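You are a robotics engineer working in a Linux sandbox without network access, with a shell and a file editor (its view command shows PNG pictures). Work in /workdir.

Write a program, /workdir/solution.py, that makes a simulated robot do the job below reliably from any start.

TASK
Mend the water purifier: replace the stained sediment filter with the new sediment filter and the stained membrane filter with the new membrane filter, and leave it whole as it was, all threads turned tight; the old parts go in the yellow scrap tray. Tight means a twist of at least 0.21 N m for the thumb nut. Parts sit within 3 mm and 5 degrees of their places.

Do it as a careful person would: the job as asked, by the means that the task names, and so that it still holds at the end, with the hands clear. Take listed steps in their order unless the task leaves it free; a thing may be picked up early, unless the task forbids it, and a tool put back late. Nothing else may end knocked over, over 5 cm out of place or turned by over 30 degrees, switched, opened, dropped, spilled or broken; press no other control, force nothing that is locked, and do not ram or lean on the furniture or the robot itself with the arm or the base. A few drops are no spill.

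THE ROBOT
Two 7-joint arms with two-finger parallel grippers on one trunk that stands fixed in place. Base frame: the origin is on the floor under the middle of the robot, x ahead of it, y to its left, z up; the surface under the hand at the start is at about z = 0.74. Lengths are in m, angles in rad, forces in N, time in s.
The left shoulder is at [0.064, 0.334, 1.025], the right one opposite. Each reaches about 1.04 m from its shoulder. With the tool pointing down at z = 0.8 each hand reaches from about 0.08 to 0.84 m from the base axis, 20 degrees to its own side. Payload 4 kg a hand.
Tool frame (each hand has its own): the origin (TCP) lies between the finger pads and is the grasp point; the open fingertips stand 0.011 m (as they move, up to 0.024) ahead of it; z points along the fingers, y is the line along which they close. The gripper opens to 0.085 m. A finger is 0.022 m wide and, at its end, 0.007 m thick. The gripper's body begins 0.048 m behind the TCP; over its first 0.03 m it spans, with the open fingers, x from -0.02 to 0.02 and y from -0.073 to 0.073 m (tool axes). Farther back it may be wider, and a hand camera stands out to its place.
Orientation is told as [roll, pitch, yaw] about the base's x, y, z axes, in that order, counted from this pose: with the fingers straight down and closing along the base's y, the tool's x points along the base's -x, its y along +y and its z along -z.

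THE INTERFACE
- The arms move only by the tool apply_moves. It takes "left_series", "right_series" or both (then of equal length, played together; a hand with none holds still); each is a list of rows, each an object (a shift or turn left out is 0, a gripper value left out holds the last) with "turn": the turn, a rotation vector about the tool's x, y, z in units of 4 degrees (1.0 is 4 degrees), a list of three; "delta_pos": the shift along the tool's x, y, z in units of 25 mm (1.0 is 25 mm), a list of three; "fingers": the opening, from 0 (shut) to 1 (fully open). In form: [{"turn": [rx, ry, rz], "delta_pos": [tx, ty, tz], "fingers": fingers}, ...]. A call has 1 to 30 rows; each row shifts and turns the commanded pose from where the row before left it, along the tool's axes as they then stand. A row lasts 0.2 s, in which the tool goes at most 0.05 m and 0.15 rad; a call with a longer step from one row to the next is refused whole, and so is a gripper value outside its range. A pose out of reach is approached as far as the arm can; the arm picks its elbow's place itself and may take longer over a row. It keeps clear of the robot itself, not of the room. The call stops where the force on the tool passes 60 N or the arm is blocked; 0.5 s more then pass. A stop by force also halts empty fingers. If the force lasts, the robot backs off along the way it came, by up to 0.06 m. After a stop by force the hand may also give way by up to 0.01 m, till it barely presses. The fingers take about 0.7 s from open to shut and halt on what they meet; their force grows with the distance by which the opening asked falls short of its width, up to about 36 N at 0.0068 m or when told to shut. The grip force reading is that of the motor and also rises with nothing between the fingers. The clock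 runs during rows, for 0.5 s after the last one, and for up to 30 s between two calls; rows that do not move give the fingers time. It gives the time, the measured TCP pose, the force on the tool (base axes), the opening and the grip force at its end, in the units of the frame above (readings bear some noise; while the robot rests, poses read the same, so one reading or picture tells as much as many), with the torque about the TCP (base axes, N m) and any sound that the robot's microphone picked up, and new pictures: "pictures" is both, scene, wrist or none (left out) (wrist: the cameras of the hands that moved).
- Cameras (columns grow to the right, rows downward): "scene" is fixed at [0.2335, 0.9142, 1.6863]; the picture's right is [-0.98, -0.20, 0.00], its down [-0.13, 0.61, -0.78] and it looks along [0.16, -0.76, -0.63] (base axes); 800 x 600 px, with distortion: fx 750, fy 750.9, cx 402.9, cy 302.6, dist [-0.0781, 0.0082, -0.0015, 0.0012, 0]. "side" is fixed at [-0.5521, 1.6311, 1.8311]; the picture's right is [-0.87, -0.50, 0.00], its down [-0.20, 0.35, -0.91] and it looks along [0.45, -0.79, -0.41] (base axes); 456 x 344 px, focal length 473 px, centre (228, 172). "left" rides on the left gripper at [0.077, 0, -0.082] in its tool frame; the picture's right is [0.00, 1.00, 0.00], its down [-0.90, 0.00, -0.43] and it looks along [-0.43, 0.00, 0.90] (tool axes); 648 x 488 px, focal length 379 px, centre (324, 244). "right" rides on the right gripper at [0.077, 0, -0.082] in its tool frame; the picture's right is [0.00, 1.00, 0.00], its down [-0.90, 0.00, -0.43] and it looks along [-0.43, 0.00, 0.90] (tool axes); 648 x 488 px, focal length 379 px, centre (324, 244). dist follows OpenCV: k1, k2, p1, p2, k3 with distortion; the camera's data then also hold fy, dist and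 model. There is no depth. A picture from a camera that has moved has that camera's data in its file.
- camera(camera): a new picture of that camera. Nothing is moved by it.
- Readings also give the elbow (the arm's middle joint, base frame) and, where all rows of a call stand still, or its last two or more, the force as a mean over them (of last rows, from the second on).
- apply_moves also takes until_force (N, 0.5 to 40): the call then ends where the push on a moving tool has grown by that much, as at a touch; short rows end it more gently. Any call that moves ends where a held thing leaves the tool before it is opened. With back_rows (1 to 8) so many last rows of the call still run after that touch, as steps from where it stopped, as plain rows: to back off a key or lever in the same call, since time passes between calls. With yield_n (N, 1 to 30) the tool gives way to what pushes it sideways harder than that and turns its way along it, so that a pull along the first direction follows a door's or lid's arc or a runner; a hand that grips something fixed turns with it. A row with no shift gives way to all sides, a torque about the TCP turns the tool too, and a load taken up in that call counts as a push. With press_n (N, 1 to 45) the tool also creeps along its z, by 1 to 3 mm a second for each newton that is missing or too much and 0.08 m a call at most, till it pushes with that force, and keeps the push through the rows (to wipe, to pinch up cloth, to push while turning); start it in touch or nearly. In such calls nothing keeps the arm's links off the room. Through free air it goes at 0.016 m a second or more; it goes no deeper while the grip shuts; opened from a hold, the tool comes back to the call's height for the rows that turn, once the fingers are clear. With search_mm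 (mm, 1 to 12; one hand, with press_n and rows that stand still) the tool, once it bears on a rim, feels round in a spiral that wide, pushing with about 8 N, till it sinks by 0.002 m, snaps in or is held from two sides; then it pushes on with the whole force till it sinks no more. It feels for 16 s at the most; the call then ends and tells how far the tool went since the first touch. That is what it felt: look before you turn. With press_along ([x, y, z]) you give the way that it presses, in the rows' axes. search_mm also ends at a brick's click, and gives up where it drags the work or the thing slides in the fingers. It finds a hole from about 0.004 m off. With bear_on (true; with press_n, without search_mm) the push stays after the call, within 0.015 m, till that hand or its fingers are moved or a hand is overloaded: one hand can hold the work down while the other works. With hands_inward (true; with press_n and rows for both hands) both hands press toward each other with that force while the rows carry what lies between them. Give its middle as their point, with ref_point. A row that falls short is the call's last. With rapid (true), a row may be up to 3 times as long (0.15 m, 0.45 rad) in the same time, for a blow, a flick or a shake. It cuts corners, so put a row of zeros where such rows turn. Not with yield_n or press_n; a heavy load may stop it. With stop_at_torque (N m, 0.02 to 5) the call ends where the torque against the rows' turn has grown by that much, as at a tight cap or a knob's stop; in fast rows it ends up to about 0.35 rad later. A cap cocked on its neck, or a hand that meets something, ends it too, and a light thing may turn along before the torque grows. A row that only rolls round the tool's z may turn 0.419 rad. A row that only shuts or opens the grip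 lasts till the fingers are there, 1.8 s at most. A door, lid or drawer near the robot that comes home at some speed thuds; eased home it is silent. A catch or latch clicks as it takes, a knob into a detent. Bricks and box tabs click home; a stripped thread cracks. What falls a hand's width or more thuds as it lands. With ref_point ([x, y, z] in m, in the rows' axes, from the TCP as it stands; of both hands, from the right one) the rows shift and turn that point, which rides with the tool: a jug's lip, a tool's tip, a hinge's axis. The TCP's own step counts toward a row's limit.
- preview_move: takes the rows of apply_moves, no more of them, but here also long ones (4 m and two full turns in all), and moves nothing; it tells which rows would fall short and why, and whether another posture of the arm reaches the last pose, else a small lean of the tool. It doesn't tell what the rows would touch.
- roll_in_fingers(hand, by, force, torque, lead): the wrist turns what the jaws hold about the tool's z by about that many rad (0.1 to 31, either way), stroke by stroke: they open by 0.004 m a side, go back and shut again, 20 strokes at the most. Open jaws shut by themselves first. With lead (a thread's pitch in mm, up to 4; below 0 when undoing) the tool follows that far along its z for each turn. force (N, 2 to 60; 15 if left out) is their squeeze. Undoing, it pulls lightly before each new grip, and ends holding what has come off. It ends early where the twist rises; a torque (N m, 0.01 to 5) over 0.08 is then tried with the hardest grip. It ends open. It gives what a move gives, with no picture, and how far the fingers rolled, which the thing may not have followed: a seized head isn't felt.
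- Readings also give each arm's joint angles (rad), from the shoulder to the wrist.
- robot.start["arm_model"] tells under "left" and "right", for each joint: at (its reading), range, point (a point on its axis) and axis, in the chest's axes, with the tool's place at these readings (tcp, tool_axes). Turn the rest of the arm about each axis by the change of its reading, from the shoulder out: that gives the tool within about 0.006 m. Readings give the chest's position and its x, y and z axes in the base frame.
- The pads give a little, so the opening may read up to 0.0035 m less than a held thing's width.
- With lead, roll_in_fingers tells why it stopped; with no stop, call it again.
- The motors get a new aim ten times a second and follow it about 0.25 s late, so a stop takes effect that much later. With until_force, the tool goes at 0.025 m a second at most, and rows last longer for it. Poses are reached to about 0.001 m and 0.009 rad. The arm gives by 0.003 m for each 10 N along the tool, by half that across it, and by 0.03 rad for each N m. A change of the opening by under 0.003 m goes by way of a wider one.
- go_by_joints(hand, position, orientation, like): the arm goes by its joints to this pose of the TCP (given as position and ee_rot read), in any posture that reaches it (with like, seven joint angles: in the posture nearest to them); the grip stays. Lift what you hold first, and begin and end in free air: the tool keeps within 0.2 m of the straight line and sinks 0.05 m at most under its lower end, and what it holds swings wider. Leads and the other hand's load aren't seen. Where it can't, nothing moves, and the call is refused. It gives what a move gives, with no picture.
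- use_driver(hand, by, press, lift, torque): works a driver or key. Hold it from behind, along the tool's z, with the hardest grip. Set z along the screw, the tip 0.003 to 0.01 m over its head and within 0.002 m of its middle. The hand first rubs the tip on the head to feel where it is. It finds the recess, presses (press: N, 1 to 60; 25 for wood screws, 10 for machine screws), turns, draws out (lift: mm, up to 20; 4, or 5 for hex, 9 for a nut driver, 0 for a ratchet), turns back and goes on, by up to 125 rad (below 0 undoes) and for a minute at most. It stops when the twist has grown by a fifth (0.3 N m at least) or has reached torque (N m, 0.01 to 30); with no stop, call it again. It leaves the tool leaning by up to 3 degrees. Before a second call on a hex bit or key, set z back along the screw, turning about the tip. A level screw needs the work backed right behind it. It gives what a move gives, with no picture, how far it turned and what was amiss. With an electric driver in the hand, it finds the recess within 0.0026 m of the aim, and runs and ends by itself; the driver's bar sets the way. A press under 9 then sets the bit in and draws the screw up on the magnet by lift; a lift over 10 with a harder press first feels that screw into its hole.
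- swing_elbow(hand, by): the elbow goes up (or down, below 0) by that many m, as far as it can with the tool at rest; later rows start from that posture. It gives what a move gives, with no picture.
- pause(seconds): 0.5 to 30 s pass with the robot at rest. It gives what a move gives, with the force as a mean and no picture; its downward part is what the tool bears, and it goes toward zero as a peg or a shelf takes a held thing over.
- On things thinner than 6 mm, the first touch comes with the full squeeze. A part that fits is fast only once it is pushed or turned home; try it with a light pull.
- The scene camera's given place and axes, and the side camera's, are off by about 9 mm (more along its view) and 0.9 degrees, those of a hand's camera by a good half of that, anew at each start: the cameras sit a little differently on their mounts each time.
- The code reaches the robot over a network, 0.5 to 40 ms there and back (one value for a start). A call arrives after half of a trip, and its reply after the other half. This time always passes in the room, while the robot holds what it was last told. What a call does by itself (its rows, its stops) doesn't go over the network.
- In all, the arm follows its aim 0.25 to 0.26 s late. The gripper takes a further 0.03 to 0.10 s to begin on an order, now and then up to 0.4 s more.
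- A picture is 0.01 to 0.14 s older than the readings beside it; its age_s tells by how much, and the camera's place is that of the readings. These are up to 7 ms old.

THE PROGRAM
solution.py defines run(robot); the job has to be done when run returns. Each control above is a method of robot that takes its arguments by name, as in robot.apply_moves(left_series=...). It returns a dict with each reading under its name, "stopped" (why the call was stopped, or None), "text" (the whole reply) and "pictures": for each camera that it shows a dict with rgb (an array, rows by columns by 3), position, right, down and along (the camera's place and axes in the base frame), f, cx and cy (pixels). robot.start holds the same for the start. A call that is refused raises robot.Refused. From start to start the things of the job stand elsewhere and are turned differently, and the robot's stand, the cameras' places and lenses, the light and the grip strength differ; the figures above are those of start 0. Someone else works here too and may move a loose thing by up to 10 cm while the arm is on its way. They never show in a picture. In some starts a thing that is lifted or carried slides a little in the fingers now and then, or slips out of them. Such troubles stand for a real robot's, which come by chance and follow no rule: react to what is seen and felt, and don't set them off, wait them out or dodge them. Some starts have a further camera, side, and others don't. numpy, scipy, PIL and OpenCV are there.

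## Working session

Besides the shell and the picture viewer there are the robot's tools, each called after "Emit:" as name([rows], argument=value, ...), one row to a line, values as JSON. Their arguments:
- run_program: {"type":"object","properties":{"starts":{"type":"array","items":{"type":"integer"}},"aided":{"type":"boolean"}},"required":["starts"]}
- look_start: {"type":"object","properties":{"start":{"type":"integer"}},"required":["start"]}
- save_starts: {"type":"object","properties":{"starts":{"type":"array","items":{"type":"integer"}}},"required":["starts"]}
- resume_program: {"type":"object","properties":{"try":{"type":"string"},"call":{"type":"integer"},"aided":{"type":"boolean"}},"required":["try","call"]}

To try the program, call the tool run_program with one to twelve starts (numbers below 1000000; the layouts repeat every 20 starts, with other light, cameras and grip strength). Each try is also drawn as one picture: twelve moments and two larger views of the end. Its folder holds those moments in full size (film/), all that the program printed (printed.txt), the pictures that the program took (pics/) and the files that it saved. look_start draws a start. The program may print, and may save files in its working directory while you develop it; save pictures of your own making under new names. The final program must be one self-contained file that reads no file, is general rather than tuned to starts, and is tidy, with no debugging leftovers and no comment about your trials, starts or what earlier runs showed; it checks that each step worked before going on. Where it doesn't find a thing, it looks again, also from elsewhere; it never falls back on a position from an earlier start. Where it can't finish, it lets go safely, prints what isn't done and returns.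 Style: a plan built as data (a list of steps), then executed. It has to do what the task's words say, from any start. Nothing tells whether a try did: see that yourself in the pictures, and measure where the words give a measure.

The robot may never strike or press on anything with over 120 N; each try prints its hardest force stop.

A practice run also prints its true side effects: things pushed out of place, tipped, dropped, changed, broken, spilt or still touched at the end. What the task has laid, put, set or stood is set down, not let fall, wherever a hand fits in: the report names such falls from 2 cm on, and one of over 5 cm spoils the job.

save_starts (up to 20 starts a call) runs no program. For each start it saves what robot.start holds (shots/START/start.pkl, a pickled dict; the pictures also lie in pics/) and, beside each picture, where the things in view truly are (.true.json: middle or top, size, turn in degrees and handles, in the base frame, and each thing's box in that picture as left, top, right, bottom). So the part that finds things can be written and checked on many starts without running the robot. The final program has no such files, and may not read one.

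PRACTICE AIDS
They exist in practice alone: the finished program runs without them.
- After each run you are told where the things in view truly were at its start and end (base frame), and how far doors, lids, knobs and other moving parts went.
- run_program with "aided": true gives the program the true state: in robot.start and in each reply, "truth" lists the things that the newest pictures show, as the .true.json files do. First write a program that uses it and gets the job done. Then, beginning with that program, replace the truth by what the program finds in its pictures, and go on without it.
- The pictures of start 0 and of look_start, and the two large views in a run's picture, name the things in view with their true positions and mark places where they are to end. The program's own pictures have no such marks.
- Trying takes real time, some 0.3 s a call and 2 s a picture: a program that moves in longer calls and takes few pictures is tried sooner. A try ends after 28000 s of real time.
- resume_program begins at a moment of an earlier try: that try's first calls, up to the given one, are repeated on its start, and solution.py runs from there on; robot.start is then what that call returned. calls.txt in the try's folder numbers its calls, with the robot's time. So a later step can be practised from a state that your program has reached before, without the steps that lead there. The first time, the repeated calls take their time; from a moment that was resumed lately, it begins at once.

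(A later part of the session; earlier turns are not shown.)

```bash
cd /workdir && cat src/c_vision.py src/d_find.py
```

```text
# ---------------------------------------------------------------- vision

class View:
    """A hand camera's picture, with its colour cast and brightness evened out."""

    def __init__(self, picture, arm):
        rgb = cv2.GaussianBlur(picture['rgb'].astype(np.float32), (0, 0), 0.8)
        sample = rgb[:320:4, ::4].reshape(-1, 3)
        bright = sample.mean(1)
        grey = (np.ptp(sample, axis=1) < 0.25 * bright) & (bright > 0.5 * np.percentile(bright, 90)) & (bright < 245)
        self.image = rgb * (0.62 / np.median(sample[grey] if grey.any() else sample + 1, axis=0))
        self.told = frame(picture['position'])
        self.told[:3, :3] = np.c_[picture['right'], picture['down'], picture['along']]
        self.focal, self.centre = picture['f'], np.array([picture['cx'], picture['cy']]) - 0.5
        self.arm, self.tool, self.opening = arm, arm.pose, arm.opening

    @property
    def pose(self):
        return self.told @ self.arm.mount

    def project(self, points, pose=None):
        local = transform(np.linalg.inv(self.pose if pose is None else pose), points)
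        return self.focal * local[..., :2] / np.maximum(local[..., 2:], 1e-3) + self.centre

    def inside(self, pixels, border=3):
        return ((pixels >= border) & (pixels <= np.array(self.image.shape[1::-1]) - 1 - border)).all(-1)

    def colours(self, pixels):
        return cv2.remap(self.image, pixels.astype(np.float32), None, cv2.INTER_LINEAR, borderMode=cv2.BORDER_REPLICATE)

    def cast(self, pixels, things):
        """For each pixel: which of the things shows there (-1: none; last: the hand), and in what paint."""
        rays = np.c_[(pixels - self.centre) / self.focal, np.ones(len(pixels))]
        depth, which = np.full(len(rays), np.inf), np.full(len(rays), -1)
        paint = np.tile(PAINT['table'], (len(rays), 1))
        bodies = [(thing.pose, thing.kind.solids) for thing in things] + [(self.tool, finger_solids(self.opening))]
        for index, (pose, solids) in enumerate(bodies):
            camera = np.linalg.inv(pose) @ self.pose
            turned = rays @ camera[:3, :3].T
            for solid in solids:
                reach = solid.hit(camera[:3, 3], turned)
                nearer = reach < depth
                depth[nearer], which[nearer], paint[nearer] = reach[nearer], index, PAINT[solid.paint]
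        return which, paint

    def shows(self, thing, scene):
        """Whether a thing ought to be in plain sight."""
        top = max(thing.kind.solids, key=lambda solid: solid.top)
        pixels = self.project(transform(thing.pose, np.array([(*top.at, top.top - 0.002), (0, 0, 0)])))
        return self.inside(pixels, 40).all() and self.cast(pixels[:1], scene)[0][0] == scene.index(thing)

    def expected_edges(self, group, scene):
        """The visible edges of a group of things: points, normals in the picture, and steps in colour."""
        points, ways = [], []
        for thing in group:
            eye = transform(np.linalg.inv(thing.pose), self.pose[:3, 3])
            for solid in thing.kind.solids:
                step = 5 * np.linalg.norm(eye - (*solid.at, solid.top)) / self.focal
                point, way = solid.outline(eye, step)
                points.append(transform(thing.pose, point))
                ways.append(way @ thing.pose[:3, :3].T)
        points, ways = np.concatenate(points), np.concatenate(ways)
        pixels = self.project(points)
        normals = (self.project(points + 1e-5 * ways) - pixels)[:, ::-1] * (1, -1)
        normals /= np.linalg.norm(normals, axis=1, keepdims=True) + 1e-12
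        things = group + [thing for thing in scene if thing not in group]
        keep = np.flatnonzero(self.inside(pixels))
        for gap in (0.03, 2.0):
            sides = np.concatenate([pixels[keep] + sign * gap * normals[keep] for sign in (1, -1)])
            ahead, behind = np.split(self.cast(sides, things)[1], 2)
            steps = ahead - behind
            shows = np.nan_to_num(np.linalg.norm(steps, axis=1)) > 0.15
            keep, steps = keep[shows], steps[shows]
        return points[keep], normals[keep], steps

    def found_edges(self, points, normals, steps, reach):
        """Where, along its normal, each expected edge shows in the picture, and how clearly (0 to 1)."""
        pixels = self.project(points)
        offsets = np.arange(-reach - 1.5, reach + 1.6, 0.5)
        lines = pixels[:, None] + offsets[:, None] * normals[:, None]
        across = normals[:, None, ::-1] * (1, -1)
        profile = sum(self.colours(lines + side * across) for side in (-1.5, 0, 1.5)) / 3
        signal = (profile * steps[:, None]).sum(2) / (steps ** 2).sum(1, keepdims=True)
        slope = (signal[:, 3:] - signal[:, :-3]) / 1.5
        offsets = offsets[:-3] + 0.75
        peak = np.zeros(slope.shape, bool)
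        peak[:, 1:-1] = (slope[:, 1:-1] >= slope[:, 2:]) & (slope[:, 1:-1] > slope[:, :-2])
        merit = np.where(peak, np.clip(slope, 0, 0.3) * (1 - 0.5 * (offsets / (reach + 1)) ** 2), 0)
        rows, best = np.arange(len(points)), merit.argmax(1).clip(1, len(offsets) - 2)
        before, top, after = (slope[rows, best + k] for k in (-1, 0, 1))
        shift = offsets[best] + 0.25 * np.clip((before - after) / np.minimum(before - 2 * top + after, -1e-6), -2, 2)
        clear = np.where(peak[rows, best], np.clip((top - 0.02) / 0.08, 0, 1), 0)
        return pixels + shift[:, None] * normals, clear

    def plan(self, xs, ys, z):
        """The picture laid onto the plane at height z, and where it covers that plane."""
        points = np.stack(np.broadcast_arrays(xs[:, None], ys[None], z), -1)
        pixels = self.project(points)
        if not hasattr(self, 'open_field'):
            coarse = lattice(*(np.arange(0, size, 4) for size in self.image.shape[:2]))[:, ::-1]
            held = [self.arm.held] if self.arm.held else []
            self.open_field = (self.cast(coarse, held)[0] < 0).reshape(-1, (self.image.shape[1] + 3) // 4)
        seen = self.inside(pixels)
        columns, rows = (pixels[seen] / 4).astype(int).T
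        seen[seen] = self.open_field[rows, columns]
        return self.colours(pixels), seen


ON_TABLE = (0.02, 0.02, 1e-6, 1e-6, 1e-6, 0.3)
FIXED = (1e-6,) * 6
MOUNT_PLAY = (0.005,) * 3 + (0.01,) * 3


def fit(thing, views, scene, play=ON_TABLE, calibrate=False, reaches=(14, 7, 3, 2)):
    """Move a thing, with all that it holds, onto its edges in the views.

    play is how freely it may shift and turn along its own axes. With calibrate, the
    camera's place on the hand is fitted too. Gives the share of the expected edges that
    were found, along whichever of its x and y axes they tell less about.
    """
    group = [thing] + [other for other in scene if other.holder is thing]
    arm = views[0].arm
    scale = np.r_[play, MOUNT_PLAY if calibrate else []]
    support = 0.0
    for reach in reaches:
        matches = []
        for view in views:
            points, normals, steps = view.expected_edges(group, scene)
            if len(points):
                pixels, clear = view.found_edges(points, normals, steps, reach)
                strength = np.minimum(np.linalg.norm(steps, axis=1), 0.8)
                matches.append((view, transform(np.linalg.inv(thing.pose), points), normals, pixels, clear, strength))
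        if sum(len(match[1]) for match in matches) < 20:
            return 0.0
        clear, strength = (np.concatenate([match[k] for match in matches]) for k in (4, 5))

        def misses(x):
            step = x * scale
            pose = thing.pose @ frame(step[:3], step[3:6])
            mount = frame(step[6:9], step[9:]) if calibrate else np.eye(4)
            return np.concatenate([((view.project(transform(pose, points), view.pose @ mount) - pixels) * normals).sum(1)
                                   for view, points, normals, pixels, _, _ in matches])

        x = np.zeros(len(scale))
        miss = misses(x)
        slopes = np.array([(misses(0.01 * unit) - miss) / 0.01 for unit in np.eye(len(x))]).T
        for width in np.geomspace(reach, max(0.7, reach / 6), 8):
            weight = clear * strength / (1 + ((miss + slopes @ x) / width) ** 2) ** 2
            x = -np.linalg.solve(slopes.T @ (weight[:, None] * slopes) + np.eye(len(x)), slopes.T @ (weight * miss))
        found = clear * (np.abs(misses(x)) < 1.5)
        telling = strength[:, None] * slopes[:, :2] ** 2
        telling /= (telling / strength[:, None]).max(0)
        support = (found @ telling / np.maximum(telling.sum(0), 3)).min()
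        step = x * scale
        thing.local = thing.local @ frame(step[:3], step[3:6])
        if calibrate:
            arm.mount = arm.mount @ frame(step[6:9], step[9:])
    return support


CELL = 0.003
XS, YS = np.arange(0.1, 0.9, CELL), np.arange(-0.7, 0.5, CELL)      # the grid laid over the table


def ramp(value, low, high):
    return np.clip((value - low) / (high - low), 0, 1)


def likeness(colours, look):
    """How much each cell of a plan picture has a look: a hue, 'dark', 'white' or 'pale' (lighter than around)."""
    hue, saturation, value = cv2.split(cv2.cvtColor(colours, cv2.COLOR_RGB2HSV))
    if look == 'dark':
        return ramp(value, 0.44, 0.3)
    if look == 'white':
        return ramp(value, 0.35, 0.55) * ramp(saturation, 0.3, 0.15)
    if look == 'pale':
        return ramp(value - cv2.GaussianBlur(value, (0, 0), 0.01 / CELL), 0, 0.07) * ramp(saturation, 0.3, 0.15)
    middle, spread = HUES[look]
    return np.exp(-0.5 * (wrap(hue - middle, 360) / spread) ** 2) * ramp(saturation, 0.22, 0.42) * ramp(value, 0.08, 0.16)


def candidates(thing, views, scene, floor, within=None, count=4):
    """The poses on a level floor at which the thing's marks agree best with the views."""
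    parts = [(thing.kind, np.eye(4))] + [(other.kind, other.local) for other in scene if other.holder is thing]
    marks = [(look, round(floor + local[2, 3] + z, 3), transform(local, np.c_[points, np.zeros(len(points))])[:, :2])
             for kind, local in parts for look, z, points in kind.marks]
    plans = {z: [view.plan(XS, YS, z) for view in views] for z in {mark[1] for mark in marks}}
    size = max(np.hypot(*mark[2].T).max() for mark in marks)
    pad, maps = int(size / CELL) + 2, {}
    for look, z in {mark[:2] for mark in marks}:
        total, seen_by = 0.003, 0.01
        for colours, seen in plans[z]:
            like = likeness(colours, look.lstrip('-'))
            total, seen_by = total + seen * (1 - like if look[0] == '-' else like), seen_by + seen
        maps[look, z] = np.pad((total / seen_by).astype(np.float32), pad)
    stride = 2 if size > 0.1 else 1
    xs, ys = XS[::stride], YS[::stride]
    best, best_yaw = np.full((len(xs), len(ys)), -np.inf), np.zeros((len(xs), len(ys)))
    for yaw in np.arange(0, thing.kind.period + 1e-6, 0.003 * (1 + stride) / size):
        score = 0
        for look, z, points in marks:
            cells = np.round(points @ level(0, 0, 0, yaw)[:2, :2].T / CELL).astype(int) + pad
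            total = sum(maps[look, z][i:i + len(XS):stride, j:j + len(YS):stride] for i, j in cells)
            score = score + np.log(0.15 + total / len(cells))
        better = score > best
        best[better], best_yaw[better] = score[better], yaw
    if within:
        best[np.hypot(xs[:, None] - thing.pose[0, 3], ys - thing.pose[1, 3]) > within] = -np.inf
    poses = []
    for _ in range(count):
        i, j = np.unravel_index(best.argmax(), best.shape)
        poses.append(level(xs[i], ys[j], floor, best_yaw[i, j]))
        best[np.hypot(xs[:, None] - xs[i], ys - ys[j]) < 0.02] = -np.inf
    return poses


def height_map(things):
    """How high the things stand over each cell of the grid."""
    heights = np.zeros((len(XS), len(YS)), np.float32)
    for thing in things:
        for solid in thing.kind.solids:
            if np.isscalar(solid.size):
                outline = ring(solid.size, 12) + solid.at
            else:
                outline = lattice((-1, 1), (-1, 1)) * solid.size + solid.at
            corners = transform(thing.pose, np.array([(*xy, z) for xy in outline for z in (solid.bottom, solid.top)]))
            cells = np.round((corners[:, 1::-1] - (YS[0], XS[0])) / CELL).astype(np.int32)
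            cover = cv2.fillConvexPoly(np.zeros_like(heights), cv2.convexHull(cells), corners[:, 2].max() - TABLE)
            heights = np.maximum(heights, cover)
    return heights


def disc(radius):
    cells = int(radius / CELL)
    return np.hypot(*np.ogrid[-cells:cells + 1, -cells:cells + 1]) < cells + 0.5


def distance_to(cells):
    """The distance from each cell of the grid to the marked ones; below 0 within them."""
    return (ndimage.distance_transform_edt(~cells) - ndimage.distance_transform_edt(cells)) * CELL


def lookup(grid, places, points):
    """The least value of a grid under a set of points, laid out at each of the places."""
    cells = np.round((places[:, None] + points - (XS[0], YS[0])) / CELL).astype(int)
    return grid[cells[..., 0].clip(0, len(XS) - 1), cells[..., 1].clip(0, len(YS) - 1)].min(1)


class Table:
    """Where the table is bare, and what stands on and around it besides the things of the job."""

    def __init__(self, views, scene):
        beside = distance_to(height_map(scene) > 0)
        self.bare = np.zeros(beside.shape, bool)
        steps = []
        for view in views:
            colours, seen = view.plan(XS, YS, TABLE)
            _, saturation, value = cv2.split(cv2.cvtColor(colours, cv2.COLOR_RGB2HSV))
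            step = np.abs(np.gradient(np.log(cv2.GaussianBlur(value, (0, 0), 0.7) + 0.05)))
            plain = seen & (saturation < 0.3) & (value > 0.25) & (np.hypot(*step) < 0.035) & (beside > 0)
            regions, _ = ndimage.label(ndimage.binary_opening(plain, disc(0.01)))
            touching = np.bincount(regions[beside < 0.025], minlength=regions.max() + 1) > 60
            self.bare |= touching[regions] & (regions > 0)
            steps.append(np.ma.array(step, mask=[~seen] * 2))
        front, wall = (self.border(steps, beside < 0, axis) for axis in (0, 1))
        self.wall = YS[wall]
        self.bare = ndimage.binary_closing(self.bare, disc(0.007))
        self.bare[:front + 2], self.bare[:, :wall + 2] = False, False
        self.clutter = np.where(ndimage.binary_opening(~self.bare & (beside > 0.015), disc(0.007)), 0.22, 0.0)
        self.clutter[:front + 6], self.clutter[:, :wall + 2] = 0.0, np.inf

    @staticmethod
    def border(steps, taken, axis):
        """The first long straight edge before the things: the table's front (axis 0) or the wall's foot (1)."""
        lines = np.ma.array([np.ma.median(step[axis], axis=1 - axis) for step in steps]).mean(0).filled(1.0)
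        first = np.flatnonzero(taken.any(1 - axis))[0]
        return max(np.flatnonzero(lines[:first] > 0.04), default=0)
```

```bash
cd /workdir && cat src/e_arm.py
```

```text
# ---------------------------------------------------------------- arms

REACH, WRIST = 0.73, 0.31       # from the shoulder to the wrist at the most; from the wrist to the TCP
CLEAR = 0.96                    # a carried thing's foot travels this high
FREE = 0.926                    # and goes straight up at least this high before it moves sideways
REST = {'left': (0.33, 0.42, 1.18, 0.6), 'right': (0.34, -0.28, 1.2, -0.6)}


def turn_between(a, b):
    """The rotation vector, in the base frame, that turns frame a into frame b."""
    return Rotation.from_matrix(b[:3, :3] @ a[:3, :3].T).as_rotvec()


class Chain:
    """An arm's kinematics."""

    def __init__(self, start, name):
        model = start['arm_model'][name]
        self.side = 1 if name == 'left' else -1
        self.at, self.range = np.array(model['at']), np.array(model['range'])
        self.points = np.add(model['point'], start['chest position'])
        self.axes = model['axis'] / np.linalg.norm(model['axis'], axis=1, keepdims=True)
        self.tool = frame(np.add(model['tcp'], start['chest position']),
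                          Rotation.from_matrix(np.transpose(model['tool_axes'])).as_rotvec())
        self.shoulder = self.points[1]

    def forward(self, joints):
        """The tool's pose, and a point on each joint's axis with its direction."""
        link, points, axes = np.eye(4), [], []
        turns = Rotation.from_rotvec(self.axes * (joints - self.at)[:, None]).as_matrix()
        for point, axis, turn in zip(self.points, self.axes, turns):
            points.append(transform(link, point))
            axes.append(link[:3, :3] @ axis)
            link = link @ np.r_[np.c_[turn, point - turn @ point], [(0, 0, 0, 1)]]
        return link @ self.tool, np.array(points), np.array(axes)

    def posture(self, goal):
        """Joint angles for a pose, with the elbow high and leaning to the left, away from the wall."""
        upper, fore = np.linalg.norm(self.points[[3, 5]] - self.points[[1, 3]], axis=1)
        wrist = goal[:3, 3] - WRIST * goal[:3, 2] - self.shoulder
        length, ahead = min(np.linalg.norm(wrist), upper + fore - 0.002), wrist / np.linalg.norm(wrist)
        along = (upper ** 2 - fore ** 2 + length ** 2) / (2 * length)
        left = np.cross((0, 0, 1), ahead) / np.hypot(*ahead[:2])
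        for lean in np.arange(0.3, 1.0, 0.05):
            out = np.cos(lean) * np.cross(ahead, left) + np.sin(lean) * left
            elbow = along * ahead + np.sqrt(upper ** 2 - along ** 2) * out
            if self.side > 0 or elbow[1] > 0.12:
                break
        upper_yaw, fore_yaw = np.arctan2(*elbow[1::-1]), np.arctan2(*(wrist - elbow)[1::-1])
        guess = np.array([-self.side * upper_yaw, np.arccos(elbow[2] / upper),
                          self.side * (fore_yaw - upper_yaw), 1.3, 0, 1.4, 0])
        tool, _, axes = self.forward(guess)
        guess[6] = turn_between(tool, goal) @ axes[6]

        def misses(joints):
            tool, points, _ = self.forward(joints)
            beyond = joints - joints.clip(self.range[:, 0] + 0.08, self.range[:, 1] - 0.08)
            return np.r_[100 * (tool - goal)[:3, 3], 30 * turn_between(tool, goal),
                         10 * beyond, points[3] - self.shoulder - elbow]

        return least_squares(misses, guess, max_nfev=40).x


class Arm:
    """An arm with its hand, its camera, and what it holds."""

    def __init__(self, robot, name):
        self.robot, self.name = robot, name
        self.chain = Chain(robot.start, name)
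        self.rest = tool_down(*REST[name])
        self.mount, self.calibrated, self.held = np.eye(4), False, None
        self.read(robot.start)
        self.aim = self.pose

    def read(self, reply):
        position, angles, self.joints, self.opening, self.force, self.moment = (
            np.array(reply[f'{self.name}_{key}'])
            for key in ('position', 'ee_rot', 'joint angles', 'gripper_width', 'wrist_force', 'moment'))
        self.pose = frame(position, Rotation.from_euler('xyz', angles).as_rotvec()) @ tool_down(0, 0, 0)

    def call(self, control, **arguments):
        """Use one of the robot's controls. Gives why it stopped early, if it did."""
        try:
            reply = getattr(self.robot, control)(**arguments)
        except self.robot.Refused as refusal:
            raise Trouble(f'{control} was refused: {refusal}')
        self.read(reply)
        stopped = reply['stopped'] or ''
        if self.held and ('left the tool' in stopped or self.opening < self.held.kind.width / 2):
            thing, self.held, self.aim = self.held, None, self.pose
            thing.put(thing.pose)
            thing.lost = True
            raise Trouble(f'the {thing.name} slipped out of the fingers')
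        return stopped

    def look(self):
        self.call('pause', seconds=0.5)
        return View(self.robot.camera(camera=self.name)['pictures'][self.name], self)

    def grip(self, opening):
        self.call('apply_moves', **{f'{self.name}_series': [{'fingers': opening / 0.085}]})

    def play(self, shift, turn, count, **guard):
        """Shift (base axes) and turn (tool axes) the tool in so many rows. Gives whether the guard ended that."""
        start = self.aim
        rows = [{'turn': (turn / count / np.radians(4)).tolist(),
                 'delta_pos': (shift @ (start @ frame(turn=turn * row / count))[:3, :3] / count / 0.025).tolist()}
                for row in range(count)]
        for first in range(0, count, 30):
            stopped = self.call('apply_moves', **{f'{self.name}_series': rows[first:first + 30]}, **guard)
            if "row's line" in stopped:
                self.aim = shifted(start, shift * (shift @ (self.pose - start)[:3, 3]) / (shift @ shift))
                return True
            if stopped:
                self.aim = self.pose
                if 'the torque grew' in stopped:
                    return True
                raise Trouble(stopped)
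        self.aim = shifted(start @ frame(turn=turn), shift)
        if np.linalg.norm((self.pose - self.aim)[:3, 3]) > 0.01:
            raise Trouble(f'the {self.name} arm fell short')
        return False

    def move(self, goal, step=0.012, **guard):
        """Go straight to a pose, by a step a row. Gives whether the guard ended that."""
        shift, turn = (goal - self.aim)[:3, 3], turn_between(self.aim, goal) @ self.aim[:3, :3]
        size = max(np.linalg.norm(shift) / step, np.linalg.norm(turn) / 0.1)
        return size > 0.01 and self.play(shift, turn, int(size) + 1, **guard)

    def feel(self, rise, force, step=0.002):
        """Go slowly up or down till the force has grown by so much. Gives whether it did."""
        return self.move(shifted(self.aim, (0, 0, rise)), step, until_force=force)

    def spin(self, angle, rise=0.0, step=0.4, **guard):
        """Turn about the vertical, anticlockwise from above. Gives whether the guard ended that."""
        return self.play(np.array([0, 0, rise]), np.array([0, 0, -angle]), int(abs(angle) / step) + 1, **guard)

    def spin_room(self, way):
        """How far the tool can spin one way (1 or -1) within the yaws that suit the arm."""
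        return 1.8 - way * wrap(heading(self.aim) - self.easy_yaw(self.aim[:2, 3], 2.5))

    def travel(self, goal):
        """Go through free air by the joints, in legs that keep close to the straight line."""
        if np.abs(goal - self.aim).max() < 1e-4:
            return
        like = self.chain.posture(goal)
        midway = self.chain.forward((self.joints + like) / 2)[0]
        middle = (self.pose + goal)[:3, 3] / 2
        astray = midway[:3, 3] - middle
        if apart(self.pose, goal) > 0.08 and (np.linalg.norm(astray) > 0.04 or astray[2] < -0.01):
            self.travel(self.drawn_in(tool_down(*middle, heading(midway))))
            return self.travel(goal)
        angles = Rotation.from_matrix(goal[:3, :3] @ DOWN).as_euler('xyz')
        stopped = self.call('go_by_joints', hand=self.name, position=goal[:3, 3].tolist(),
                            orientation=angles.tolist(), like=like.tolist())
        self.aim = self.pose if stopped else goal
        if stopped:
            raise Trouble(stopped)

    def ceiling(self, places):
        """How high the tool can go over places that this arm may work at; 0 over the others."""
        away = np.linalg.norm(places - self.chain.shoulder[:2], axis=-1)
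        allowed = (0.28 < away) & (away < REACH) & ((self.name == 'right') | (places[..., 1] > -0.12))
        return allowed * (self.chain.shoulder[2] - WRIST + np.sqrt(np.abs(REACH ** 2 - away ** 2)))

    def serves(self, kind, pose):
        return self.ceiling(pose[:2, 3]) >= FREE + kind.grip

    def drawn_in(self, pose):
        """The pose, moved toward or away from the shoulder as far as is needed to reach it."""
        x, y, z = pose[:3, 3] - self.chain.shoulder
        away = np.hypot(x, y)
        reached = np.clip(away, 0.25, np.sqrt(REACH ** 2 - (z + WRIST) ** 2))
        return shifted(pose, np.array([x, y, 0]) * (reached / away - 1))

    def under_ceiling(self, pose, z):
        return at_height(pose, min(z, self.ceiling(pose[:2, 3]) or z))

    def come_over(self, pose, z):
        """Travel at height z to over a pose."""
        self.rise(z)
        self.travel(self.drawn_in(at_height(pose, z)))
        self.move(self.under_ceiling(pose, z))

    def rise(self, z):
        if self.aim[2, 3] < z - 0.002:
            self.move(self.under_ceiling(self.aim, z), step=0.025)
            self.move(self.drawn_in(at_height(self.aim, z)))

    def easy_yaw(self, places, turn=1.9):
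        """The yaw at which the wrist is so far turned from the end of its range."""
        x, y = (places - self.chain.shoulder[:2]).T
        return np.arctan2(y, x) + self.chain.side * turn

    def strain(self, places, yaw):
        """How awkward a yaw of the tool is over these places."""
        turn = self.chain.side * (yaw - self.easy_yaw(places, 0)) % (2 * np.pi)
        return np.abs(turn - 1.9) + 10 * ((turn < 0.35) | (turn > 5.9))
```

```bash
cd /workdir && cat src/f_job.py
```

```text
# ---------------------------------------------------------------- the bench

SURVEY = [(0.34, -0.26, 1.22, -0.6), (0.58, -0.28, 1.12, -0.6), (0.56, -0.05, 1.12, 0.0),
          (0.32, -0.03, 1.22, 0.0), (0.32, 0.12, 1.15, 0.0)]
SEARCH = [(0.48, 0.1, 1.1, -0.8), (0.48, 0.1, 1.1, -2.8), (0.45, -0.25, 1.15, -2.0), (0.45, -0.25, 1.15, -3.8)]
SURE = 0.35                     # the share of its edges that must show for a thing to count as found
YAWS = np.radians(np.arange(0, 360, 15))


def turned(points, yaw):
    return points @ level(0, 0, 0, yaw)[:2, :2].T


def hand_outline(opening):
    """The hand from above at yaw 0, in tiers: the height of each over the TCP, and points that cover it."""
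    pad = opening / 2
    return [(-0.024, lattice((-0.011, 0.011), (-pad - 0.012, -pad, pad, pad + 0.012))),
            (0.015, lattice((-0.02, 0.02), np.linspace(-0.073, 0.073, 9))),
            (0.048, np.r_[ring(0.06, 12), lattice((-0.11, -0.08), (-0.03, 0, 0.03))])]


def footprint(kind):
    """Points that cover a thing from above."""
    x, y = np.max([np.abs(solid.at) + solid.size for solid in kind.solids], axis=0)
    return lattice(np.linspace(-x, x, int(x / 0.008) + 2), (-y, 0, y))


def hold_pose(kind, pose, yaw):
    """The pose of a tool, near this yaw, that holds a thing of this kind at this pose."""
    if kind.period:
        yaw += wrap(heading(pose) - yaw, kind.period)
    return tool_down(pose[0, 3], pose[1, 3], pose[2, 3] + kind.grip, yaw)


class Bench:
    """The things of the job: where they are, and where there is room."""

    def __init__(self):
        self.base = Thing('purifier', BASE)
        self.tray = Thing('scrap tray', TRAY)
        self.table = None
        parts = [('stained sediment filter', filter_kind('orange', 'brown'), SLOTS['orange'], 0.03),
                 ('carbon filter', filter_kind('green', 'white'), SLOTS['green'], 0.03),
                 ('stained membrane filter', filter_kind('blue', 'brown'), SLOTS['blue'], 0.03),
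                 ('polishing filter', filter_kind('purple', 'white'), SLOTS['purple'], 0.03),
                 ('clamp plate', PLATE, 0, 0.155),
                 ('first nut', NUT, -STUD, 0.165), ('second nut', NUT, STUD, 0.165),
                 ('first pipe', PIPE, -0.076, 0.168), ('second pipe', PIPE, 0.076, 0.168)]
        self.seats = {name: level(x, 0, z) for name, _, x, z in parts}
        things = [self.base, self.tray] + [Thing(name, kind, self.base, self.seats[name]) for name, kind, *_ in parts]
        for use, colour in (('sediment', 'orange'), ('membrane', 'blue')):
            things.append(Thing(f'new {use} filter', filter_kind(colour, 'white')))
            self.seats[f'new {use} filter'] = self.seats[f'stained {use} filter']
        self.things = {thing.name: thing for thing in things}

    @property
    def scene(self):
        """The things whose place is known."""
        return [thing for thing in self.things.values()
                if not thing.lost and not getattr(thing.holder, 'lost', False)]

    def seat(self, thing):
        return self.base.pose @ self.seats[thing.name]

    def locate(self, thing, views, within=None):
        """Find a thing on the table: where it was, or else within some distance. Gives whether it was found."""
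        before, lost = thing.local, thing.lost
        others = [other for other in self.scene if thing not in (other, other.holder)]
        thing.lost = False
        if not lost and fit(thing, views, self.scene) > SURE:
            return True
        results = [(SURE, None)]
        thing.local = np.eye(4) if before is None else before
        for thing.local in candidates(thing, views, self.scene, TABLE, within):
            if all(apart(thing.pose, other.pose) > 0.02 for other in others):
                results.append((fit(thing, views, self.scene), thing.local))
        found = max(results, key=lambda result: result[0])[1]
        thing.local, thing.lost = (before, lost) if found is None else (found, False)
        return found is not None

    def obstacles(self, thing):
        """How high the other things stand; the tray as if it were full."""
        heights = height_map([other for other in self.scene if other is not thing])
        return np.maximum(heights, 0.16 * (height_map([self.tray]) > 0) * (self.tray.holder is None))

    def ease(self, arm, kind, heights, z, places, yaws):
        """How freely the hand can hold a thing with its TCP at height z: a score for each yaw and place."""
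        score = -0.002 * np.array([arm.strain(places, yaw) for yaw in yaws])
        for weight, standing in ((1.0, heights), (0.3, self.table.clutter)):
            tiers = [(distance_to(standing > z + over - TABLE - 0.004), points)
                     for over, points in hand_outline(kind.opening)]
            score += weight * np.array([np.min([lookup(gaps, places, turned(points, yaw)) for gaps, points in tiers],
                                               axis=0) for yaw in yaws]).clip(max=0.02)
        return score

    def free_spot(self, thing, arms, taken=()):
        """The pose in which the first arm best sets a thing down on the table, within reach of all the arms."""
        heights = height_map([other for other in self.scene if other is not thing] + list(taken))
        heights[height_map([self.tray]) > 0] = 0.16
        floor = np.minimum(distance_to(~self.table.bare) + 0.01, distance_to(heights > 0))
        places = lattice(XS[::3], YS[::3])
        places = places[lookup(floor, places, np.zeros((1, 2))) > 0.01]
        for arm in arms:
            places = places[arm.ceiling(places) > FREE + thing.kind.grip + 0.01]
        if not len(places):
            raise Trouble(f'there is no room to put the {thing.name} down')
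        z = TABLE + thing.kind.grip
        room = np.array([lookup(floor, places, turned(footprint(thing.kind), yaw)) for yaw in YAWS])
        score = (2 * room.clip(max=0.02) + 0.5 * room.clip(max=0.04)
                 + self.ease(arms[0], thing.kind, heights, z, places, YAWS)
                 - 0.02 * np.linalg.norm(places - self.seat(thing)[:2, 3], axis=1))
        yaw, place = np.unravel_index(score.argmax(), score.shape)
        if room[yaw, place] < 0.004:
            raise Trouble(f'there is no room to put the {thing.name} down')
        return tool_down(*places[place], z, YAWS[yaw])

    def scrap_spot(self, thing, arm):
        """The pose in which an arm best stands a filter in the tray."""
        heights = height_map([other for other in self.scene if other not in (thing, self.tray)])
        places = self.tray.pose[:2, 3] + turned(lattice((-0.02, 0, 0.02), (-0.048, 0.048)), heading(self.tray.pose))
        z = TABLE + 0.004 + thing.kind.grip
        score = (self.ease(arm, thing.kind, heights, z, places, YAWS)
                 + 2 * lookup(distance_to(heights > 0), places, ring(0.026)).clip(max=0.03)
                 - (arm.ceiling(places) < FREE + thing.kind.grip)
                 - 0.02 * np.linalg.norm(places - self.tray.pose[:2, 3], axis=1))
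        yaw, place = np.unravel_index(score.argmax(), score.shape)
        return tool_down(*places[place], z, YAWS[yaw])


# ---------------------------------------------------------------- the job

PITCH = 0.00125 / (2 * np.pi)   # a nut's rise for each radian
NUT_LEAD_IN = 0.006             # a loose nut rests this far above its seat
NUDGES = np.r_[[(0, 0)], ring(0.0012, 6), ring(0.0024, 12)]


class Job:
    """The steps of the job. Each checks its own result, and can be begun again after a Trouble."""

    def __init__(self, robot):
        self.arms = [Arm(robot, 'right'), Arm(robot, 'left')]
        self.bench = Bench()

    # ---- looking

    def use(self, arm):
        """Get the other arm out of the way, and this one's camera calibrated."""
        for other in self.arms:
            if other is not arm:
                other.travel(other.rest)
        if not arm.calibrated and not self.bench.base.lost:
            self.calibrate(arm, [], FIXED)

    def calibrate(self, arm, views, play):
        """Fit the camera's place on the hand to views of the purifier from all around."""
        base = self.bench.base
        place = transform(base.pose, np.array([-0.1 * (arm.name == 'left'), 0, 0]))[:2]
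        for turn in (0.9, 2.5, 4.1):
            arm.travel(arm.drawn_in(tool_down(*place, 1.07, arm.easy_yaw(place, turn))))
            views.append(arm.look())
        if fit(base, views, self.bench.scene, play, calibrate=True, reaches=(20, 12, 6, 3, 2)) < SURE:
            arm.mount = np.eye(4)
            base.lost = True
            raise Trouble('the purifier does not look as it should')
        arm.calibrated = True

    def survey(self):
        """Find all things, and where the table is free."""
        arm, bench = self.arms[0], self.bench
        self.use(arm)
        views = []
        for viewpoint in SURVEY:
            arm.travel(tool_down(*viewpoint))
            views.append(arm.look())
        bench.base.local, bench.base.lost = np.eye(4), False
        bench.base.local = candidates(bench.base, views, list(bench.things.values()), TABLE)[0]
        self.calibrate(arm, views, ON_TABLE)
        self.search(views)
        bench.table = Table(views, bench.scene)

    def search(self, views=()):
        """Find the things that are lost, looking from one place after another."""
        arm, viewpoints = self.arms[0], iter(SURVEY + SEARCH if not views else SEARCH)
        while True:
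            lost = [thing for thing in self.bench.things.values()
                    if thing.lost and not (views and self.bench.locate(thing, views))]
            if not lost:
                return
            viewpoint = next(viewpoints, None)
            if viewpoint is None:
                raise Trouble(f'the {lost[0].name} is nowhere to be seen')
            self.use(arm)
            arm.travel(tool_down(*viewpoint))
            views = [arm.look()]

    def sight(self, arm, thing):
        """Make sure of a thing's place by a picture, and note any loose thing that has been moved. Gives the view."""
        bench, view = self.bench, arm.look()
        thing = thing.holder or thing
        before = thing.pose
        thing.lost = not bench.locate(thing, [view], within=0.13)
        for other in bench.scene:
            if other.holder is None and other not in (thing, bench.base) and view.shows(other, bench.scene):
                bench.locate(other, [view], within=0.13)
        if thing.lost or apart(thing.pose, before) > 0.01:
            raise Trouble(f'the {thing.name} is not where it was')
        return view

    # ---- handling

    def arm_for(self, kind, *poses):
        """The arm that can lift a thing at all of these poses; the right one where both can with ease."""
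        def margin(arm):
            return min(min(arm.ceiling(pose[:2, 3]) for pose in poses) - FREE - kind.grip, 0.03)
        arm = max(self.arms, key=margin)
        return arm if margin(arm) >= 0 else None

    def grasp(self, arm, thing, goal=None):
        """Shut the fingers on a thing, after a look from high up and another from close by."""
        bench, kind = self.bench, thing.kind
        in_row = thing.holder is bench.base and kind is not NUT
        yaws = heading(thing.pose) + np.array([0, np.pi]) if kind.period else YAWS
        if in_row and not kind.period:
            yaws = heading(bench.base.pose) + np.array([0, np.pi])
        heights = height_map([other for other in bench.scene if other is not thing])
        score = bench.ease(arm, kind, heights * (thing.holder is not bench.base), thing.pose[2, 3] + kind.grip,
                           thing.pose[None, :2, 3], yaws)[:, 0]
        if kind.period and goal is not None:
            score -= 0.002 * arm.strain(goal[:2, 3], yaws - heading(thing.pose) + heading(goal))
        yaw = yaws[score.argmax()]
        self.use(arm)
        arm.come_over(hold_pose(kind, thing.pose, yaw), CLEAR + kind.grip)
        arm.grip(kind.opening)
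        for _ in range(2):
            self.sight(arm, thing)
            arm.move(shifted(hold_pose(kind, thing.pose, yaw), (0, 0, 0.05)) if thing.pose[2, 3] < 0.85
                     else arm.under_ceiling(hold_pose(kind, thing.pose, yaw), thing.pose[2, 3] + kind.grip + 0.04))
        if arm.move(hold_pose(kind, thing.pose, yaw), step=0.005, until_force=5):
            raise Trouble(f'the fingers met something on their way to the {thing.name}')
        arm.grip(0)
        if abs(arm.opening - kind.width) > 0.004:
            arm.grip(kind.opening)
            raise Trouble(f'the fingers did not get hold of the {thing.name}')

    def lift(self, arm, thing):
        """Take up the thing that is between the shut fingers."""
        turn = np.round(wrap(heading(arm.pose) - heading(thing.pose)) / np.pi) * np.pi * (thing.kind.period > 0)
        along, _, below = transform(np.linalg.inv(arm.pose), thing.pose[:3, 3])
        before = thing.holder, thing.local
        thing.holder, thing.local = arm, frame((along, 0, below)) @ np.linalg.inv(tool_down(0, 0, 0, turn))
        arm.held = thing
        if arm.feel(min(0.03, arm.ceiling(arm.aim[:2, 3]) - arm.aim[2, 3]), force=12, step=0.005):
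            arm.held, (thing.holder, thing.local) = None, before
            arm.grip(thing.kind.opening)
            raise Trouble(f'the {thing.name} is stuck')
        arm.rise(CLEAR + thing.kind.grip)

    def fetch(self, thing, goal=None):
        """Get a thing into a hand that can bring it to the goal, if need be by way of the other. Gives that arm."""
        goals = [] if goal is None else [goal]
        while thing.holder not in self.arms or (goals and not thing.holder.serves(thing.kind, goal)):
            if thing.holder in self.arms:
                arms = [thing.holder, self.arm_for(thing.kind, goal)]
                if arms[1] is None:
                    raise Trouble(f'the place for the {thing.name} is out of reach')
                self.set_down(thing, self.bench.free_spot(thing, arms))
            arm = self.arm_for(thing.kind, thing.pose, *goals) or self.arm_for(thing.kind, thing.pose)
            if arm is None:
                raise Trouble(f'the {thing.name} is out of reach')
            self.grasp(arm, thing, goal)
            self.lift(arm, thing)
        return thing.holder

    def let_go(self, thing, holder, local=None):
        """Open the fingers and rise from a thing, which is now in this holder."""
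        arm = thing.holder
        thing.put(thing.pose, holder)
        if local is not None:
            thing.local = local
        arm.held = None
        arm.grip(thing.kind.opening)
        arm.rise(CLEAR + thing.kind.grip)

    def set_down(self, thing, spot, holder=None):
        """Set the held thing down at a spot on the table or in the tray, and see that it stands there."""
        arm, bench = thing.holder, self.bench
        arm.come_over(spot, CLEAR + thing.kind.grip)
        places = [other.pose for other in bench.scene if other.holder is None]
        self.sight(arm, holder) if holder else self.watch(arm)
        if any(apart(*pair) > 0.01 for pair in zip(places, [other.pose for other in bench.scene if other.holder is None])):
            raise Trouble('something has been moved')
        arm.move(shifted(spot, (0, 0, 0.025)))
        if not arm.feel(-0.045, force=3, step=0.003):
            raise Trouble(f'the {thing.name} found nothing to stand on')
        thing.put(level(*thing.pose[:2, 3], spot[2, 3] - thing.kind.grip, heading(thing.pose)), arm)
        self.let_go(thing, holder)
        if fit(thing, [arm.look()], bench.scene) < SURE:
            thing.put(thing.pose)
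            thing.lost = True
            raise Trouble(f'the {thing.name} is not where it was set down')

    def watch(self, arm):
        bench, view = self.bench, arm.look()
        for other in bench.scene:
            if other.holder is None and other is not bench.base and view.shows(other, bench.scene):
                bench.locate(other, [view], within=0.13)

    def insert(self, thing, rest=0.0):
        """Bring a thing to its seat and lower it till it bears, so far above that; nudge it off any rim."""
        bench, kind = self.bench, thing.kind
        arm = self.fetch(thing, bench.seat(thing))
        place = bench.seat(thing)[:2, 3]
        turn = 0.0
        if kind is NUT:
            turn = arm.easy_yaw(place) - heading(bench.base.pose)
        elif not kind.period:
            turn = min((0, np.pi), key=lambda flip: arm.strain(place, heading(bench.base.pose) + flip))

        def goal(rise):
            return bench.seat(thing) @ level(0, 0, rest + rise, turn) @ np.linalg.inv(thing.local)

        aside = goal(0)[:3, 1] * np.sign(goal(0)[:2, 1] @ (arm.chain.shoulder[:2] - place))
        arm.come_over(shifted(goal(0), 0.06 * aside), CLEAR + kind.grip)
        self.sight(arm, bench.base)
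        arm.come_over(goal(0), CLEAR + kind.grip)
        z = min(goal(0.04)[2, 3], arm.ceiling(place))
        if kind is not PLATE:
            arm.move(at_height(goal(0), z))
            self.sight(arm, bench.base)
        for nudge in NUDGES:
            arm.move(at_height(shifted(goal(0), (*nudge, 0)), z))
            touched = arm.feel(goal(-0.012)[2, 3] - z, force=4)
            if touched and arm.pose[2, 3] < goal(0.003)[2, 3]:
                return arm
            z = arm.aim[2, 3] + 0.003
            arm.move(at_height(arm.aim, z))
        raise Trouble(f'the {thing.name} does not go into its place')

    def check_seated(self, arm, thing):
        """See that a part sits in its place."""
        bench, seat = self.bench, thing.local
        view = self.sight(arm, bench.base)
        support = fit(thing, [view], bench.scene, reaches=(7, 3, 2))
        off, thing.local = apart(thing.local, seat), seat
        if support < SURE or off > 0.003:
            raise Trouble(f'the {thing.name} does not sit in its place')

    def regrip(self, arm, way):
        """Take a new hold on a nut, for a stroke one way. Gives how long that can be."""
        if arm.spin_room(way) < 1.0:
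            arm.grip(NUT.opening)
            arm.spin(-way * arm.spin_room(-way))
            arm.grip(0)
            if abs(arm.opening - NUT.width) > 0.004:
                raise Trouble('the fingers lost their hold on the nut')
        return arm.spin_room(way)

    def stroke(self, arm, nut, angle, **options):
        """Turn a nut along its thread. Gives whether the guard on the torque ended that."""
        room, z = arm.spin_room(1), arm.aim[2, 3]
        stopped = arm.spin(angle, PITCH * angle, **options)
        nut.local = shifted(nut.local, (0, 0, PITCH * (room - arm.spin_room(1))))
        return stopped

    def caught(self, arm):
        """Whether a light pull shows the nut to be on its thread."""
        start = arm.aim
        held = arm.feel(0.005, force=3.5, step=0.001)
        arm.move(start)
        return held

    def hold_nut(self, nut):
        arm = self.arm_for(NUT, nut.pose)
        if arm is None:
            raise Trouble(f'the {nut.name} is out of reach')
        self.grasp(arm, nut)
        return arm

    # ---- the steps

    def unscrew(self, nut):
        if nut.holder is not self.bench.base:
            return
        arm = self.hold_nut(nut)
        for _ in range(20):
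            self.stroke(arm, nut, self.regrip(arm, 1))
            if nut.local[2, 3] - self.bench.seats[nut.name][2, 3] > NUT_LEAD_IN / 2 and not self.caught(arm):
                return self.lift(arm, nut)
        raise Trouble(f'the {nut.name} does not come off')

    def lay_aside(self, thing):
        if thing.holder is None:
            return
        arm, plate = self.fetch(thing), self.bench.things['clamp plate']
        taken = []
        if plate.holder is self.bench.base:
            spot = self.bench.free_spot(plate, self.arms[:1])
            taken = [Thing('room for the plate', PLATE, None, level(*spot[:2, 3], TABLE, heading(spot)))]
        self.set_down(thing, self.bench.free_spot(thing, [arm], taken))

    def scrap(self, thing):
        tray = self.bench.tray
        if thing.holder is not tray:
            arm = self.fetch(thing, tray.pose)
            self.set_down(thing, self.bench.scrap_spot(thing, arm), tray)

    def put_in(self, thing):
        if thing.holder is self.bench.base:
            arm = self.arm_for(thing.kind, thing.pose)
            self.grasp(arm, thing)
            self.lift(arm, thing)
        arm = self.insert(thing)
        arm.feel(-0.005, force=8, step=0.001)
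        self.let_go(thing, self.bench.base, self.bench.seats[thing.name])
        self.check_seated(arm, thing)

    def screw_on(self, nut):
        """Start a nut on its stud, and run it down till it is nearly home."""
        seat = self.bench.seats[nut.name]
        if nut.holder is self.bench.base:
            arm = self.hold_nut(nut)
        else:
            arm = self.insert(nut, NUT_LEAD_IN)
            arm.held, nut.holder, nut.local = None, self.bench.base, shifted(seat, (0, 0, NUT_LEAD_IN))
        while (left := (nut.local - seat)[2, 3] - 0.001) > 0.0001:
            if self.stroke(arm, nut, -min(self.regrip(arm, -1), left / PITCH), stop_at_torque=0.12):
                break
        if not self.caught(arm):
            self.lift(arm, nut)
            raise Trouble(f'the {nut.name} did not take the thread')
        arm.grip(NUT.opening)
        arm.rise(CLEAR + NUT.grip)

    def tighten(self, nut, torque):
        arm = self.hold_nut(nut)
        for _ in range(10):
            if self.stroke(arm, nut, -self.regrip(arm, -1), step=0.15, stop_at_torque=0.1):
                break
        for _ in range(60):
            if arm.moment[2] >= torque:
                break
            self.regrip(arm, -1)
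            self.stroke(arm, nut, -0.04)
        else:
            raise Trouble(f'the {nut.name} does not get tight')
        nut.local = self.bench.seats[nut.name]
        arm.grip(NUT.opening)
        arm.rise(CLEAR + NUT.grip)

    def withdraw(self):
        for arm in self.arms:
            arm.travel(arm.rest)

    # ---- running them

    def back_off(self):
        """Bring both hands up into free air."""
        for arm in self.arms:
            if not arm.held and arm.opening < NUT.opening - 0.004:
                arm.grip(NUT.opening)
            arm.rise(CLEAR + (arm.held.kind if arm.held else NUT).grip)

    def attempt(self, step, arguments):
        """Do a step, starting it again after a Trouble. Gives whether it got done."""
        arguments = [self.bench.things.get(argument, argument) for argument in arguments]
        for count in range(6):
            try:
                if count:
                    self.back_off()
                if self.bench.table:
                    self.search()
                step(self, *arguments)
                return True
            except Trouble as trouble:
                print(f'{step.__name__}: {trouble}')
        return False


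PLAN = [
    (Job.survey,),
    (Job.lay_aside, 'first pipe'),
    (Job.lay_aside, 'second pipe'),
    (Job.unscrew, 'first nut'),
    (Job.lay_aside, 'first nut'),
    (Job.unscrew, 'second nut'),
    (Job.lay_aside, 'second nut'),
    (Job.lay_aside, 'clamp plate'),
    (Job.scrap, 'stained sediment filter'),
    (Job.put_in, 'new sediment filter'),
    (Job.scrap, 'stained membrane filter'),
    (Job.put_in, 'new membrane filter'),
    (Job.put_in, 'clamp plate'),
    (Job.screw_on, 'second nut'),
    (Job.screw_on, 'first nut'),
    (Job.tighten, 'first nut', 0.1),
    (Job.tighten, 'second nut', 0.3),
    (Job.tighten, 'first nut', 0.3),
    (Job.tighten, 'second nut', 0.3),
    (Job.put_in, 'second pipe'),
    (Job.put_in, 'first pipe'),
    (Job.withdraw,),
]


def run(robot):
    job = Job(robot)
    for index, (step, *arguments) in enumerate(PLAN):
        if not job.attempt(step, arguments):
            print('Not done:', '; '.join(' '.join(map(str, [step.__name__, *rest])) for step, *rest in PLAN[index:]))
            return
    print('The purifier is mended.')
```

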